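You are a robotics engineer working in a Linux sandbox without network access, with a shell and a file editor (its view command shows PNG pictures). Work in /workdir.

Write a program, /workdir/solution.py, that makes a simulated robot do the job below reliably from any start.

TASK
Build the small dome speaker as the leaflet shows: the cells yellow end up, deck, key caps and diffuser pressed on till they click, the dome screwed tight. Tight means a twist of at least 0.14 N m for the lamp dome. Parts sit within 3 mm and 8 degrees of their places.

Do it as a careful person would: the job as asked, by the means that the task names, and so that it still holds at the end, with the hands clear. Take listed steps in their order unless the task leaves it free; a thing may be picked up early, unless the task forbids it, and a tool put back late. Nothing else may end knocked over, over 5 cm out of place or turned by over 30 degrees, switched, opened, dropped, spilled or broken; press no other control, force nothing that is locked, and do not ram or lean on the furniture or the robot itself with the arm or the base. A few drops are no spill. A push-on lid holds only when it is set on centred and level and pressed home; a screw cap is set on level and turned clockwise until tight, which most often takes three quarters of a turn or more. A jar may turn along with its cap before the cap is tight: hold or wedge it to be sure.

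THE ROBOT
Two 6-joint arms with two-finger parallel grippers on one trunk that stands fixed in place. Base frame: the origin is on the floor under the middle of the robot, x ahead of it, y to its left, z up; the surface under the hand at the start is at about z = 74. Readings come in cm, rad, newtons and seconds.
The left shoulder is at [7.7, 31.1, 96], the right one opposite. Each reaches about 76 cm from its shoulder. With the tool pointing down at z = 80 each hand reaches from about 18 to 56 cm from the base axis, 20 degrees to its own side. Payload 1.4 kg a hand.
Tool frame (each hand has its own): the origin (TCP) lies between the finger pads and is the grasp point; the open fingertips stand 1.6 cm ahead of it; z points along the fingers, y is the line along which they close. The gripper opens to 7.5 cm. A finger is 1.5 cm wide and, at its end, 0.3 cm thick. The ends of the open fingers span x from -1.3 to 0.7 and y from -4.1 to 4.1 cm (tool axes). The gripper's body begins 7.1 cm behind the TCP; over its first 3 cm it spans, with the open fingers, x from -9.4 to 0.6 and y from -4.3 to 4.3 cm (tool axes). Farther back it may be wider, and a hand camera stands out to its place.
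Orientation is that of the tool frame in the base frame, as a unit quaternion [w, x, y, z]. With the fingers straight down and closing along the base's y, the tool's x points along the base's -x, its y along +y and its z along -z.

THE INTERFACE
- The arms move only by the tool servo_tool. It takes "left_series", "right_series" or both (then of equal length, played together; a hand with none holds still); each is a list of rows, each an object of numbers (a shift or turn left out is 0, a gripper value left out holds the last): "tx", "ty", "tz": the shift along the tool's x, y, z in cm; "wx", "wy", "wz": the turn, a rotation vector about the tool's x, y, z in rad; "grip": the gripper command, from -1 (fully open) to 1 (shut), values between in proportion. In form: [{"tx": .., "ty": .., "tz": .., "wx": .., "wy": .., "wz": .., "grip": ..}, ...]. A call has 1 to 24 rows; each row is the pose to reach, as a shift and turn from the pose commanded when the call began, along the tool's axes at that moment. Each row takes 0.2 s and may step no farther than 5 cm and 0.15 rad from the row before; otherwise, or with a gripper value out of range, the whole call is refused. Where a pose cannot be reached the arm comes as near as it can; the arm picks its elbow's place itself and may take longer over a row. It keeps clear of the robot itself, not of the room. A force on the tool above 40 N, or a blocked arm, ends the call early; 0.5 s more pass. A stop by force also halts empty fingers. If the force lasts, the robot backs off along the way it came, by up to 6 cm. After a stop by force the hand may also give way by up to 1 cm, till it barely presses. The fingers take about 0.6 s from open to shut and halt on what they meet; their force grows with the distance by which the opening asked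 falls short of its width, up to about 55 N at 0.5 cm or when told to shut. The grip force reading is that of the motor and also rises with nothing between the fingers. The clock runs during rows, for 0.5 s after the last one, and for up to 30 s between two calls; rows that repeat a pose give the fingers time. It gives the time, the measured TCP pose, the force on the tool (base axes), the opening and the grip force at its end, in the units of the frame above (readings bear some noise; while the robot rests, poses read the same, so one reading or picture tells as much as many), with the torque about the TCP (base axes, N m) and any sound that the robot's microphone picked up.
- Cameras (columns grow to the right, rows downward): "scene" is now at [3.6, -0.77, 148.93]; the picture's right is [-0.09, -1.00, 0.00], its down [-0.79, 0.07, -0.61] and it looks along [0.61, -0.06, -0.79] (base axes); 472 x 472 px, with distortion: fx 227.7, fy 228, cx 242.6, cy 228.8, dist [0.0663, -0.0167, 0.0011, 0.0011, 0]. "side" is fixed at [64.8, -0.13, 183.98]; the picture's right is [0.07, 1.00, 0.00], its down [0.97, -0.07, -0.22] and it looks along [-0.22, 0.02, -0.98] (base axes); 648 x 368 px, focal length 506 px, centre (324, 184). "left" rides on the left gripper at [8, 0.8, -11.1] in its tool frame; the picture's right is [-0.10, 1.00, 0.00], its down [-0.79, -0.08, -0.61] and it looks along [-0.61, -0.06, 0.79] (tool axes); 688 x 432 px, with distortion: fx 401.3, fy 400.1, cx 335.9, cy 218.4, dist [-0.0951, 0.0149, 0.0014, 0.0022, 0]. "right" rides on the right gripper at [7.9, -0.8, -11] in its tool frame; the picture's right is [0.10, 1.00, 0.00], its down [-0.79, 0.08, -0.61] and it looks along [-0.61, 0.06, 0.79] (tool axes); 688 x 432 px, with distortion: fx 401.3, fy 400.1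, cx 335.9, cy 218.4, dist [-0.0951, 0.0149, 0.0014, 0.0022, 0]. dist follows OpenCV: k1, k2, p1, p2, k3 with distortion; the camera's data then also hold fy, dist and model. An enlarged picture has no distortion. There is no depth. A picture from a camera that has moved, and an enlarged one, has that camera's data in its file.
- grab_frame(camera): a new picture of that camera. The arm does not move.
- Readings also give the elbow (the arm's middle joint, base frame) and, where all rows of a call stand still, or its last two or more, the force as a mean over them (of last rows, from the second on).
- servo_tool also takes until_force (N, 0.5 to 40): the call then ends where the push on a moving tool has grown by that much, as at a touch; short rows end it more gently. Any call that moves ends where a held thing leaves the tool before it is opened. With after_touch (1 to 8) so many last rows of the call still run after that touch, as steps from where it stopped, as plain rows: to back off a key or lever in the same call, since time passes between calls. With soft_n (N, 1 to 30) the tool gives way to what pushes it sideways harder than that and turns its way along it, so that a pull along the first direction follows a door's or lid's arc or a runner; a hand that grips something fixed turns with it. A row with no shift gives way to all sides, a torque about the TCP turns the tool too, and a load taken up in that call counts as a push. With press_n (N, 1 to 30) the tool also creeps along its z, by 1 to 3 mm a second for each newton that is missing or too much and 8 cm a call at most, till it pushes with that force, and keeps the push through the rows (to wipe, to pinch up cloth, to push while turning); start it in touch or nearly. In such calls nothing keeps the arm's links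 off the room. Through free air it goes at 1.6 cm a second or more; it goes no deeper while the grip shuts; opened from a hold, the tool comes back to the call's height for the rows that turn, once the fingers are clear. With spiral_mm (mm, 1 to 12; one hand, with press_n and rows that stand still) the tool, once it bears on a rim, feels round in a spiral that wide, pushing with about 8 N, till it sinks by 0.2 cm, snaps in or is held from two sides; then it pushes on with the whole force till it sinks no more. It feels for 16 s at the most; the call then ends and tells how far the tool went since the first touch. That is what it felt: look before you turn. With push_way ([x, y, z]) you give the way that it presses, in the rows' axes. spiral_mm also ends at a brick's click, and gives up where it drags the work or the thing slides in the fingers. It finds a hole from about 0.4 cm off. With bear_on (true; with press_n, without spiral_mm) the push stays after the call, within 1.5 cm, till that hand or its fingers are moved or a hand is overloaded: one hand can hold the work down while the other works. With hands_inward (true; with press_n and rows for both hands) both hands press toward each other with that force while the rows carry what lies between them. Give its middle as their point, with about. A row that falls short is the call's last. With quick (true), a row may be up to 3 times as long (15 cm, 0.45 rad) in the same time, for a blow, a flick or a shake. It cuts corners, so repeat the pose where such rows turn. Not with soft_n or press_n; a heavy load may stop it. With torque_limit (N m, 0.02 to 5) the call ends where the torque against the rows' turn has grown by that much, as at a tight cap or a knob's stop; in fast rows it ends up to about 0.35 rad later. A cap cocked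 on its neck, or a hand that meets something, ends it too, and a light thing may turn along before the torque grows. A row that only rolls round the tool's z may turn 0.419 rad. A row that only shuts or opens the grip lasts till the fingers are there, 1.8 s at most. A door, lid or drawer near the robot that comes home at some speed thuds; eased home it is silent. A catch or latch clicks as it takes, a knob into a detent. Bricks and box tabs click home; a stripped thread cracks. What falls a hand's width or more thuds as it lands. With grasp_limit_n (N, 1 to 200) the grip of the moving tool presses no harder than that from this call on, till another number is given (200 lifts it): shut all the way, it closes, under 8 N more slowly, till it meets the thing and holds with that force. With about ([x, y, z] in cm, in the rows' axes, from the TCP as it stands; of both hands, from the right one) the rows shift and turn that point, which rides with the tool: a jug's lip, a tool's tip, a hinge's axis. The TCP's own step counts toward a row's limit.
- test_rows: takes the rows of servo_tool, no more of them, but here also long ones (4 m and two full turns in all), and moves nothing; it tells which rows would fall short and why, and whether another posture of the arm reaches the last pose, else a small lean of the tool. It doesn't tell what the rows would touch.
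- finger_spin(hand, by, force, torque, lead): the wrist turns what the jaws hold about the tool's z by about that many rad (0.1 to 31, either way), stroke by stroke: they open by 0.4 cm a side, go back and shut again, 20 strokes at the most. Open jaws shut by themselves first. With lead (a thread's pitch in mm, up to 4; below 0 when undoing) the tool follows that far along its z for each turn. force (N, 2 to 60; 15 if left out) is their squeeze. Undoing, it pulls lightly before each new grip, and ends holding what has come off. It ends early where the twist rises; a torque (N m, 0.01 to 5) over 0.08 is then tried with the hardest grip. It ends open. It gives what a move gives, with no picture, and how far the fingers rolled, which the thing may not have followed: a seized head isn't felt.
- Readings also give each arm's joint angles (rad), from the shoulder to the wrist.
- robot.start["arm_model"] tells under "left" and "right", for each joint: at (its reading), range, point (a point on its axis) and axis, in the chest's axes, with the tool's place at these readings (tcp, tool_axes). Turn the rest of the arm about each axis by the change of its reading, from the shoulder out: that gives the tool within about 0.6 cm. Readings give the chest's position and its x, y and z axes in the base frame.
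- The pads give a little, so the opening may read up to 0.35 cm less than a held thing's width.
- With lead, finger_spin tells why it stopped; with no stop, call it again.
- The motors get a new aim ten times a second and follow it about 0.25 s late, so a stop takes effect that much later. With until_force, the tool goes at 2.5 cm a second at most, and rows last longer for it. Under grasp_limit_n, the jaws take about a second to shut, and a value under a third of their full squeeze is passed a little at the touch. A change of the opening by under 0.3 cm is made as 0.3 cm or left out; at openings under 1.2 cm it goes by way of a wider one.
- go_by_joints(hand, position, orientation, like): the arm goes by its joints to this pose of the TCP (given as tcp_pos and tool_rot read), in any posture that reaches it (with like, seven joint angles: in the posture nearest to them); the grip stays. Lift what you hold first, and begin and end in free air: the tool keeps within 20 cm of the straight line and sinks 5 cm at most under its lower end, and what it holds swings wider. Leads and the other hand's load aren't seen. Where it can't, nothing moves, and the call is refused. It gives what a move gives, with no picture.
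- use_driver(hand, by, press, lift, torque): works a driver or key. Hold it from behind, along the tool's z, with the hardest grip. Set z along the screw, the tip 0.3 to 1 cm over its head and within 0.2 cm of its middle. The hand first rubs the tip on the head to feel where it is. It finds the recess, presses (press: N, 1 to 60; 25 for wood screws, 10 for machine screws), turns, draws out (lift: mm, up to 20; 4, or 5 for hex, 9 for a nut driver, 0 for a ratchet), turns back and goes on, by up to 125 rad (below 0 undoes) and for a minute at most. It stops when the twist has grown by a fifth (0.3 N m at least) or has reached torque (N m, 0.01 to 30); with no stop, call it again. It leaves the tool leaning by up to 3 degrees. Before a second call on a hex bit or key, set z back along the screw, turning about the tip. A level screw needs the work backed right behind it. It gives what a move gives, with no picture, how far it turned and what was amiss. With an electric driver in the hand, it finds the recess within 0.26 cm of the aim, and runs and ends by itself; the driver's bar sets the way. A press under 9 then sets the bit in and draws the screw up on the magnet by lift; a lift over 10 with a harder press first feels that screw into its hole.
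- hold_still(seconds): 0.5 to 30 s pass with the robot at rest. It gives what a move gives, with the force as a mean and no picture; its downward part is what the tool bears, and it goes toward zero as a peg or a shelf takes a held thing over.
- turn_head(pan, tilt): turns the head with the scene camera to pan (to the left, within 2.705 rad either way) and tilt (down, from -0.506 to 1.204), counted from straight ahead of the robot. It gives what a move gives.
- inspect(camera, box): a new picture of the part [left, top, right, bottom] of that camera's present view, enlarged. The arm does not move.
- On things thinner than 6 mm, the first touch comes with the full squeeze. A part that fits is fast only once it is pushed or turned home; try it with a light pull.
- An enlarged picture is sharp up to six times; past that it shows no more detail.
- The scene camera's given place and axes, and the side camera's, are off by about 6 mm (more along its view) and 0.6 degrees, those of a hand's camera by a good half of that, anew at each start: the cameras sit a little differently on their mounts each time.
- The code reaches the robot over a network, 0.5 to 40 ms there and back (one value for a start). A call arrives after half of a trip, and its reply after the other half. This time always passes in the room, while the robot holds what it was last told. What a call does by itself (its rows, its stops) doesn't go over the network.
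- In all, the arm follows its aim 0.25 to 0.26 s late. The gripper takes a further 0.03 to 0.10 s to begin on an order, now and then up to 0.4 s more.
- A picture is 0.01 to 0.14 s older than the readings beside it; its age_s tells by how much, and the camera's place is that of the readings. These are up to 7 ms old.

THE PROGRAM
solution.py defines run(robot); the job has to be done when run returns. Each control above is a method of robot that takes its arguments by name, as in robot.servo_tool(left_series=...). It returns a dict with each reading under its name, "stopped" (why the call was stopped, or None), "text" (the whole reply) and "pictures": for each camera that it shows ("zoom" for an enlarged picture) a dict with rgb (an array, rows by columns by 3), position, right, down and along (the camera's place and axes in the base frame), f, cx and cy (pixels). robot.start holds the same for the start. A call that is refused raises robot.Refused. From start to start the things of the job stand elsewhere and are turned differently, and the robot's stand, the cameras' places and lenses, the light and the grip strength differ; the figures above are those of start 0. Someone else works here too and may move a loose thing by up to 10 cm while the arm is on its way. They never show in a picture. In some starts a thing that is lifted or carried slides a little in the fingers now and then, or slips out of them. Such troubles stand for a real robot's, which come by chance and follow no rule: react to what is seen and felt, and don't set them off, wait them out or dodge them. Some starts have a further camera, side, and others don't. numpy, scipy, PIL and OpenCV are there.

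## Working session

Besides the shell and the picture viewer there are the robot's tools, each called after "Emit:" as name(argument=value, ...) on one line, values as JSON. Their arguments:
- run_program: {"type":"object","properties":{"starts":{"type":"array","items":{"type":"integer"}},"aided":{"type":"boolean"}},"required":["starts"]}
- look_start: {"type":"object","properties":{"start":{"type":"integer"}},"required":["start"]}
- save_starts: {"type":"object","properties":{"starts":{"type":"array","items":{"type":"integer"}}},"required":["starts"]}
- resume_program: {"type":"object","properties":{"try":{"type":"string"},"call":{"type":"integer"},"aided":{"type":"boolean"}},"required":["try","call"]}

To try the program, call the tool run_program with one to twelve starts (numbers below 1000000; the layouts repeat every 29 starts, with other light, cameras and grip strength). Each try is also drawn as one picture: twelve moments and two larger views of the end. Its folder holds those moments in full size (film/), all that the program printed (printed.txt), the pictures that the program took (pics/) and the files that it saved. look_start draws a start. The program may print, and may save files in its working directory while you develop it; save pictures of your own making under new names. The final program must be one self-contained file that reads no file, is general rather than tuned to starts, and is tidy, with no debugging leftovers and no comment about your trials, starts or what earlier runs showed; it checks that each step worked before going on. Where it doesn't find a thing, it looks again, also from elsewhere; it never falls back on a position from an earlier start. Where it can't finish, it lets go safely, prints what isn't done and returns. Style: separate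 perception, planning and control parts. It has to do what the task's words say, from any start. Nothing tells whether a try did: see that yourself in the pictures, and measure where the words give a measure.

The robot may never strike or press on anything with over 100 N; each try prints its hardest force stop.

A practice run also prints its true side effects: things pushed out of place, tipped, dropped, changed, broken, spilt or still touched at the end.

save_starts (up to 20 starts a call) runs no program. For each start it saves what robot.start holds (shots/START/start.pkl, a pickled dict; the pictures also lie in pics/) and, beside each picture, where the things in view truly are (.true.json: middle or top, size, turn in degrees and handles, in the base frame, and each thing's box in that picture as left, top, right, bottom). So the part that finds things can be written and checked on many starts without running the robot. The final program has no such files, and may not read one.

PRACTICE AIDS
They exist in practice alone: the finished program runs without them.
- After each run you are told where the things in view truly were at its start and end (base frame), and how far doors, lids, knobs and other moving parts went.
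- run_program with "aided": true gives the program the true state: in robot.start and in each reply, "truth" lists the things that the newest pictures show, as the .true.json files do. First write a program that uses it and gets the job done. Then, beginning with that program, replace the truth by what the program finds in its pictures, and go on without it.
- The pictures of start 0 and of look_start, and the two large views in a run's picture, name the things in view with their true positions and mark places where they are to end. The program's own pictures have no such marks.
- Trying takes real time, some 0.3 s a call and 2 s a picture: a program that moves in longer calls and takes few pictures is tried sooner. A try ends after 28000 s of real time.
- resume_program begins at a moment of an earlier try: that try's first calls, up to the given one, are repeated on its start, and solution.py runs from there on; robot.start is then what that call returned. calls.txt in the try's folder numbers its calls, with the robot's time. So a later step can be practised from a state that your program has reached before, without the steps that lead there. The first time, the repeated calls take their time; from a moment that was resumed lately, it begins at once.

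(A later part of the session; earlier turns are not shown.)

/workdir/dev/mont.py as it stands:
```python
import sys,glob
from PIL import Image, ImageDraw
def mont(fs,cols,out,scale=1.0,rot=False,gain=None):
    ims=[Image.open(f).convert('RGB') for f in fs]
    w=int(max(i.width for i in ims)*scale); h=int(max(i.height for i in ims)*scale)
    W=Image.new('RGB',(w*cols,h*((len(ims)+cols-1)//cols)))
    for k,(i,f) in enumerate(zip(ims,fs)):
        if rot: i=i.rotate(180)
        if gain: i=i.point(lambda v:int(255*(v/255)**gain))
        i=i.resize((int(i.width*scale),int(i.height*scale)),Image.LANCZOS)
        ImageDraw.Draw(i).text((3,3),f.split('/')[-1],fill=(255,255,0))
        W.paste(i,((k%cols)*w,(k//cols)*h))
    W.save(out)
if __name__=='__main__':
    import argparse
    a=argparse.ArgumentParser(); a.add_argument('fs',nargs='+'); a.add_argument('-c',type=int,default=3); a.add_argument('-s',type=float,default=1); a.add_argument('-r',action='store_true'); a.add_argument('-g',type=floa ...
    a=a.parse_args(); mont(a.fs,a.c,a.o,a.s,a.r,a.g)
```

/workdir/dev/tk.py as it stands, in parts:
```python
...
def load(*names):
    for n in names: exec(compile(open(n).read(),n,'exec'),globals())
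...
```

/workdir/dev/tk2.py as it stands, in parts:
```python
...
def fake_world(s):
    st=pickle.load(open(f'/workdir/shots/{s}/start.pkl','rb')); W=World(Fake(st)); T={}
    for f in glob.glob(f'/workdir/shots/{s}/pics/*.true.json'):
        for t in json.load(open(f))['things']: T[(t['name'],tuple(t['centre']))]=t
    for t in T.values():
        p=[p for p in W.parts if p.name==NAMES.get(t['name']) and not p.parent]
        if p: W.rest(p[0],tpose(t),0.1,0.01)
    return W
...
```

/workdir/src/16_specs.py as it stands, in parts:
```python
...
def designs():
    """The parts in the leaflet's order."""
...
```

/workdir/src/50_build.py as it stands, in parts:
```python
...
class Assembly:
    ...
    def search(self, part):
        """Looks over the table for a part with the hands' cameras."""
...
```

View /workdir/runs/020_start11/film.png

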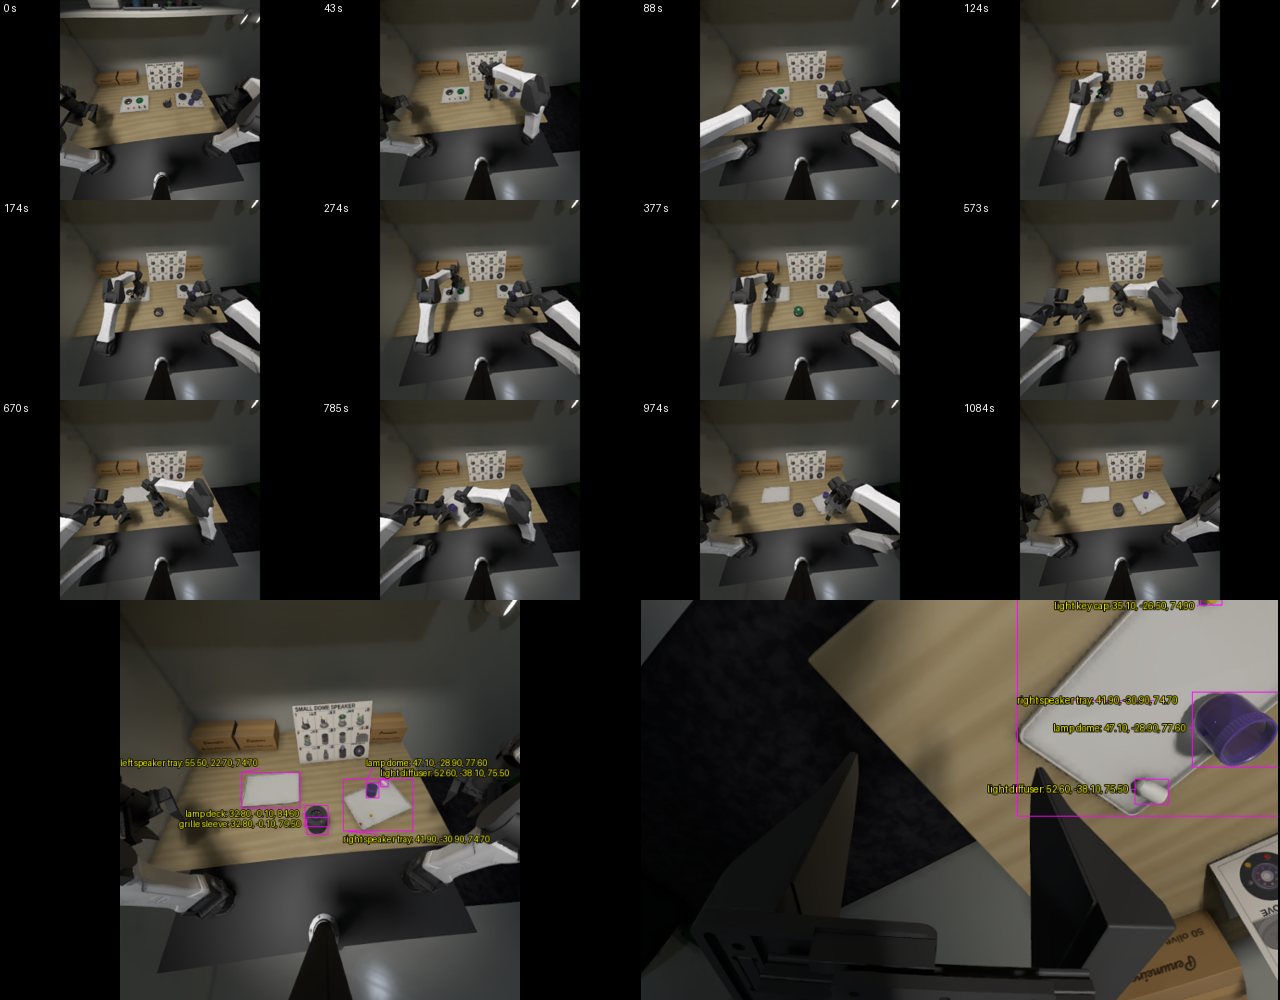

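```bash
cd /workdir; awk '$1>=595 && $1<=603' runs/020_start2/steps.txt | cut -c1-200; sed -n '/TROUBLE the right hand was stopped/,/DONE/p' runs/020_start2/log.txt | grep -v " h " | cut -c1-200 | head -12; grep -l "left the tool" runs/*/log.txt; grep -c . runs/020_start2/log.txt; cat dev/slide.py; python3 dev/mont.py -c 2 -o /tmp/m.png runs/020_start11/ov_0748_*.jpg runs/020_start11/ov_0757_*.jpg runs/020_start12/ov_0805*.jpg runs/020_start13/ov_0261*.jpg
```

```text
595 r 1 read [ 53.6  -41.96  77.33] lag [ 0.01 -0.04  0.17] [-0.15 -0.18 -0.1 ] F [-1.1  0.1  0.4] T [0.01 0.04 0.  ] gap 6.12
596 r 1 read [ 53.57 -41.91  77.05] lag [-0.02 -0.02  0.01] [-0.13 -0.22 -0.12] F [-7.4  1.9  0.3] T [ 0.03 -0.01  0.04] gap 6.12
597 r 1 read [ 53.58 -41.94  77.09] lag [-0.01 -0.05  0.05] [-0.24 -0.1   0.  ] F [ 1.8 -0.2  0.9] T [ 0.   -0.04  0.01] gap 4.79
598 r 4 read [ 53.27 -41.84  78.87] lag [-0.28  0.04 -0.87] [-0.33  0.71 -0.11] F [-0.9  0.  -1.4] T [-0.02  0.01  0.04] gap 4.79
600 r 6 read [ 53.17 -41.83  86.48] lag [ 0.03 -0.05  0.16] [-0.03 -0.54  0.08] F [-4.4  0.8 -0.6] T [-0.03 -0.05 -0.01] gap 4.0
601 r 16 read [ 53.2  -41.73  86.51] lag [0. 0. 0.] [0. 0. 0.] F [ 1.1 -0.5  0. ] T [ 0.02 -0.01  0.  ] gap 0.0
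602 l 1 read [23.29 19.12 98.6 ] lag [ 0.03  0.08 -0.1 ] [ 0.16  0.13 -0.22] F [-0.1 -0.8 -0.8] T [-0.03  0.02  0.02] gap 7.49
603 r 1 read [ 53.19 -41.73  86.49] lag [-0.  0.  0.] [-0. -0. -0.] F [ 0.3 -0.2  0.1] T [ 0.   -0.02 -0.02] gap 0.0
[601 586s] TROUBLE the right hand was stopped on its way
[607 594s] travel l [25. 45. 98.] h34 t-0 miss [-0.18 -0.05 -0.2 ] gap 7.49
[609 598s] travel r [ 24. -48.  98.] h-40 t-0 miss [ 0.36 -0.04 -0.09] gap 1.01
[616 598s] find deck True [ 52.58 -42.19  75.23] -63
[616 598s] STEP fit deck
[619 607s] travel l [23.26 18.57 98.34] h-65 t40 miss [ 0.3   0.31 -0.05] gap 7.49
[623 612s] travel r [ 47.83 -40.95  85.61] h-15 t20 miss [-0.24 -0.04  0.02] gap 6.08
[624 612s]   sight p134 r deck OK sc 0.60 n 387 col 0.82 sur 18 d [ 0.43  0.2  -0.59] [-0.9 -0.1 -0.1] err [-0.42 -0.75 -0.62] yaw -0.6 lean 0.4/0
[628 619s] travel r [ 52.72 -42.43  78.72] h-4 t4 miss [ 0.06 -0.02  0.33] gap 6.08
[629 619s]   sight p135 r deck OK sc 0.60 n 404 col 0.91 sur 5 d [-0.01 -0.07 -0.04] [-0.5 -0.  -0. ] err [-0.45 -0.75 -0.62] yaw -0.6 lean 0.5/0
[634 623s] lower r to 0.95 left 0.83 miss [0.03 0.1  0.83] [ 0.2   0.08 -0.2 ] F [-6.1  1.7 -1.7]
[635 623s]   sight p136 r deck OK sc 0.63 n 398 col 0.83 sur 12 d [-0.08  0.02  0.04] [-0.4 -0.   0. ] err [-0.46 -0.73 -0.6 ] yaw -0.6 lean 0.6/0
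runs/020_start2/log.txt
664
import re,sys,glob
import numpy as np
n=0
for f in sorted(glob.glob(sys.argv[1])):
    cur=None; held=None; k=0
    for l in open(f):
        m=re.search(r'STEP (\w+) (.*)',l)
        if m: cur=m.group(2).strip() if m.group(1)=='fit' else None; held=None
        m=re.search(r'lower (\w) to 0.00',l)
        if m and held is None: held=m.group(1); k=0
        if 'to -0.60' in l: cur=None
        m=re.search(r'sight p\d+ (\w) (.*?) (OK2?|NO) .* d \[(.*?)\] \[(.*?)\]',l)
        if m and held==m.group(1) and m.group(2)==cur:
            k+=1; n+=k==1
            d=np.array(m.group(4).split(),float); a=np.array(m.group(5).split(),float)
            if m.group(3)!='OK' or np.abs(a[:2]).max()>2.5 or np.abs(d).max()>0.25: print(f[5:-8],k,l[:150].rstrip())
print(n,'carries')
```

View /tmp/m.png

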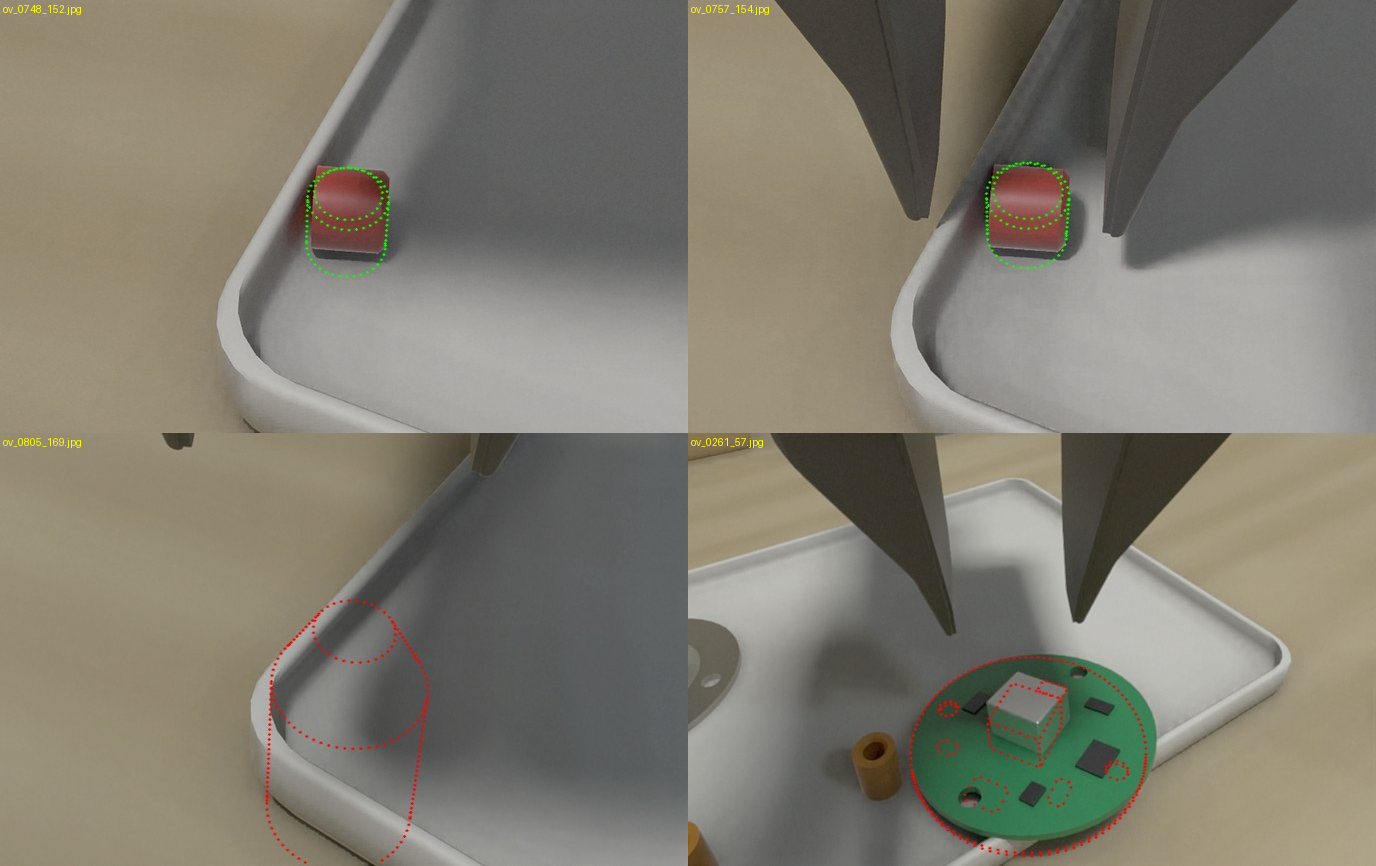

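```bash
cd /workdir; python3 - <<'E'
exec(open('dev/tk2.py').read())
import re
G={}
for f in sorted(glob.glob('runs/01[679]_*/log.txt')+glob.glob('runs/020_*/log.txt')):
    cur=None; skip=False
    for l in open(f):
        m=re.search(r'STEP (\w+) (.*)',l)
        if m: cur=m.group(2).strip()
        if 'FAULT' in l and 'drop' in l: skip=True
        m=re.search(r'clamp gap (\S+)',l)
        if m:
            if not skip: G.setdefault(cur,[]).append(float(m.group(1)))
            skip=False
D={d.name:d for d in designs()}
for k,v in G.items(): print(k,D[k].width,len(v),np.percentile(np.array(v)-D[k].width,[0,5,50,95,100]))
W=fake_world(0); print(W.hands['left'].kinematics.limits, W.hands['left'].kinematics.base)
t=json.load(open(glob.glob('shots/0/pics/*side.true.json')[0]))['things']
for x in t:
    if 'tray' in x['name'] or 'cap' in x['name']: print(x)
E
sed -n '/FAULT.*diffuser/,$p' runs/020_start12/log.txt | grep "find\|TROUB" | head -20 | cut -c1-120
```

```text
foot 0.58 31 [-0.09 -0.09 -0.07 -0.05 -0.05]
cell 1.75 66 [-0.1  -0.09 -0.08 -0.07 -0.06]
board 1.85 33 [0.05 0.05 0.05 0.07 0.07]
spacer 1.29 62 [-0.14 -0.14 -0.13 -0.09 -0.09]
driver 3.38 32 [-0.14 -0.13 -0.12 -0.09 -0.08]
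grille 0.3 32 [-0.01 -0.    0.01  0.03  0.03]
deck 4.9 34 [-0.17 -0.13 -0.12 -0.09 -0.08]
red key cap 1.19 32 [-0.15 -0.15 -0.12 -0.08  0.11]
yellow key cap 1.19 29 [-0.15 -0.15 -0.12 -0.08 -0.08]
diffuser 2.2 29 [-0.18 -0.17 -0.15 -0.1  -0.08]
dome 5.64 137 [-0.23 -0.22 -0.17 -0.14 -0.13]
[[-2.58  3.02]
 [-1.54  2.06]
 [ 0.03  3.05]
 [-1.54  1.54]
 [ 0.03  3.11]
 [-2.06  2.06]] [ 6.02 30.  ]
{'name': 'power key cap', 'centre': [45.4, -19.7, 74.9], 'size': [1.2, 1.2, 1.1], 'yaw': -102.0, 'tilt': 0, 'foot_top_z': [74.4, 75.5], 'box': [226, 208, 232, 214]}
{'name': 'light key cap', 'centre': [44.4, -24.1, 74.9], 'size': [1.2, 1.2, 1.1], 'yaw': -102.0, 'tilt': 0, 'foot_top_z': [74.4, 75.5], 'box': [205, 205, 212, 211]}
{'name': 'right speaker tray', 'centre': [48.9, -31.7, 74.7], 'size': [29.0, 20.0, 1.4], 'yaw': -102.0, 'tilt': 0, 'foot_top_z': [74.0, 75.4], 'box': [98, 178, 247, 286]}
{'name': 'left speaker tray', 'centre': [50.5, 27.7, 74.7], 'size': [29.0, 20.0, 1.4], 'yaw': -90.0, 'tilt': 0, 'foot_top_z': [74.0, 75.4], 'box': [376, 171, 519, 270]}
[782 764s] TROUBLE the diffuser slipped out of the fingers
[797 777s] find diffuser True [ 44.17 -17.85  76.09] 18
[805 791s] TROUBLE the diffuser is not where it was
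[819 803s] find diffuser True [ 59.2  -20.77  76.09] 18
[827 818s] TROUBLE the diffuser is not where it was
[842 831s] find diffuser True [ 68.06 -22.39  76.08] 18
[852 847s] TROUBLE the diffuser is not where it was
[867 860s] find diffuser False [ 68.06 -22.38   2.41] 18
[871 868s] find diffuser False [ 68.06 -22.38   2.41] 18
[874 871s] find diffuser False [ 68.06 -22.38   2.41] 18
[877 874s] find diffuser False [ 68.06 -22.38   2.41] 18
[880 878s] find diffuser False [ 68.06 -22.38   2.41] 18
[884 882s] find diffuser False [ 68.06 -22.38   2.41] 18
[890 893s] find diffuser False [ 68.06 -22.38   2.41] 18
[893 896s] find diffuser False [ 68.06 -22.38   2.41] 18
[896 900s] find diffuser False [ 68.06 -22.38   2.41] 18
[899 903s] find diffuser False [ 68.06 -22.38   2.41] 18
[903 908s] find diffuser True [ 53.25 -35.68  76.08] 18
[910 920s] TROUBLE the diffuser is not where it was
[924 931s] find diffuser False [ 53.23 -35.67   2.41] 18
```

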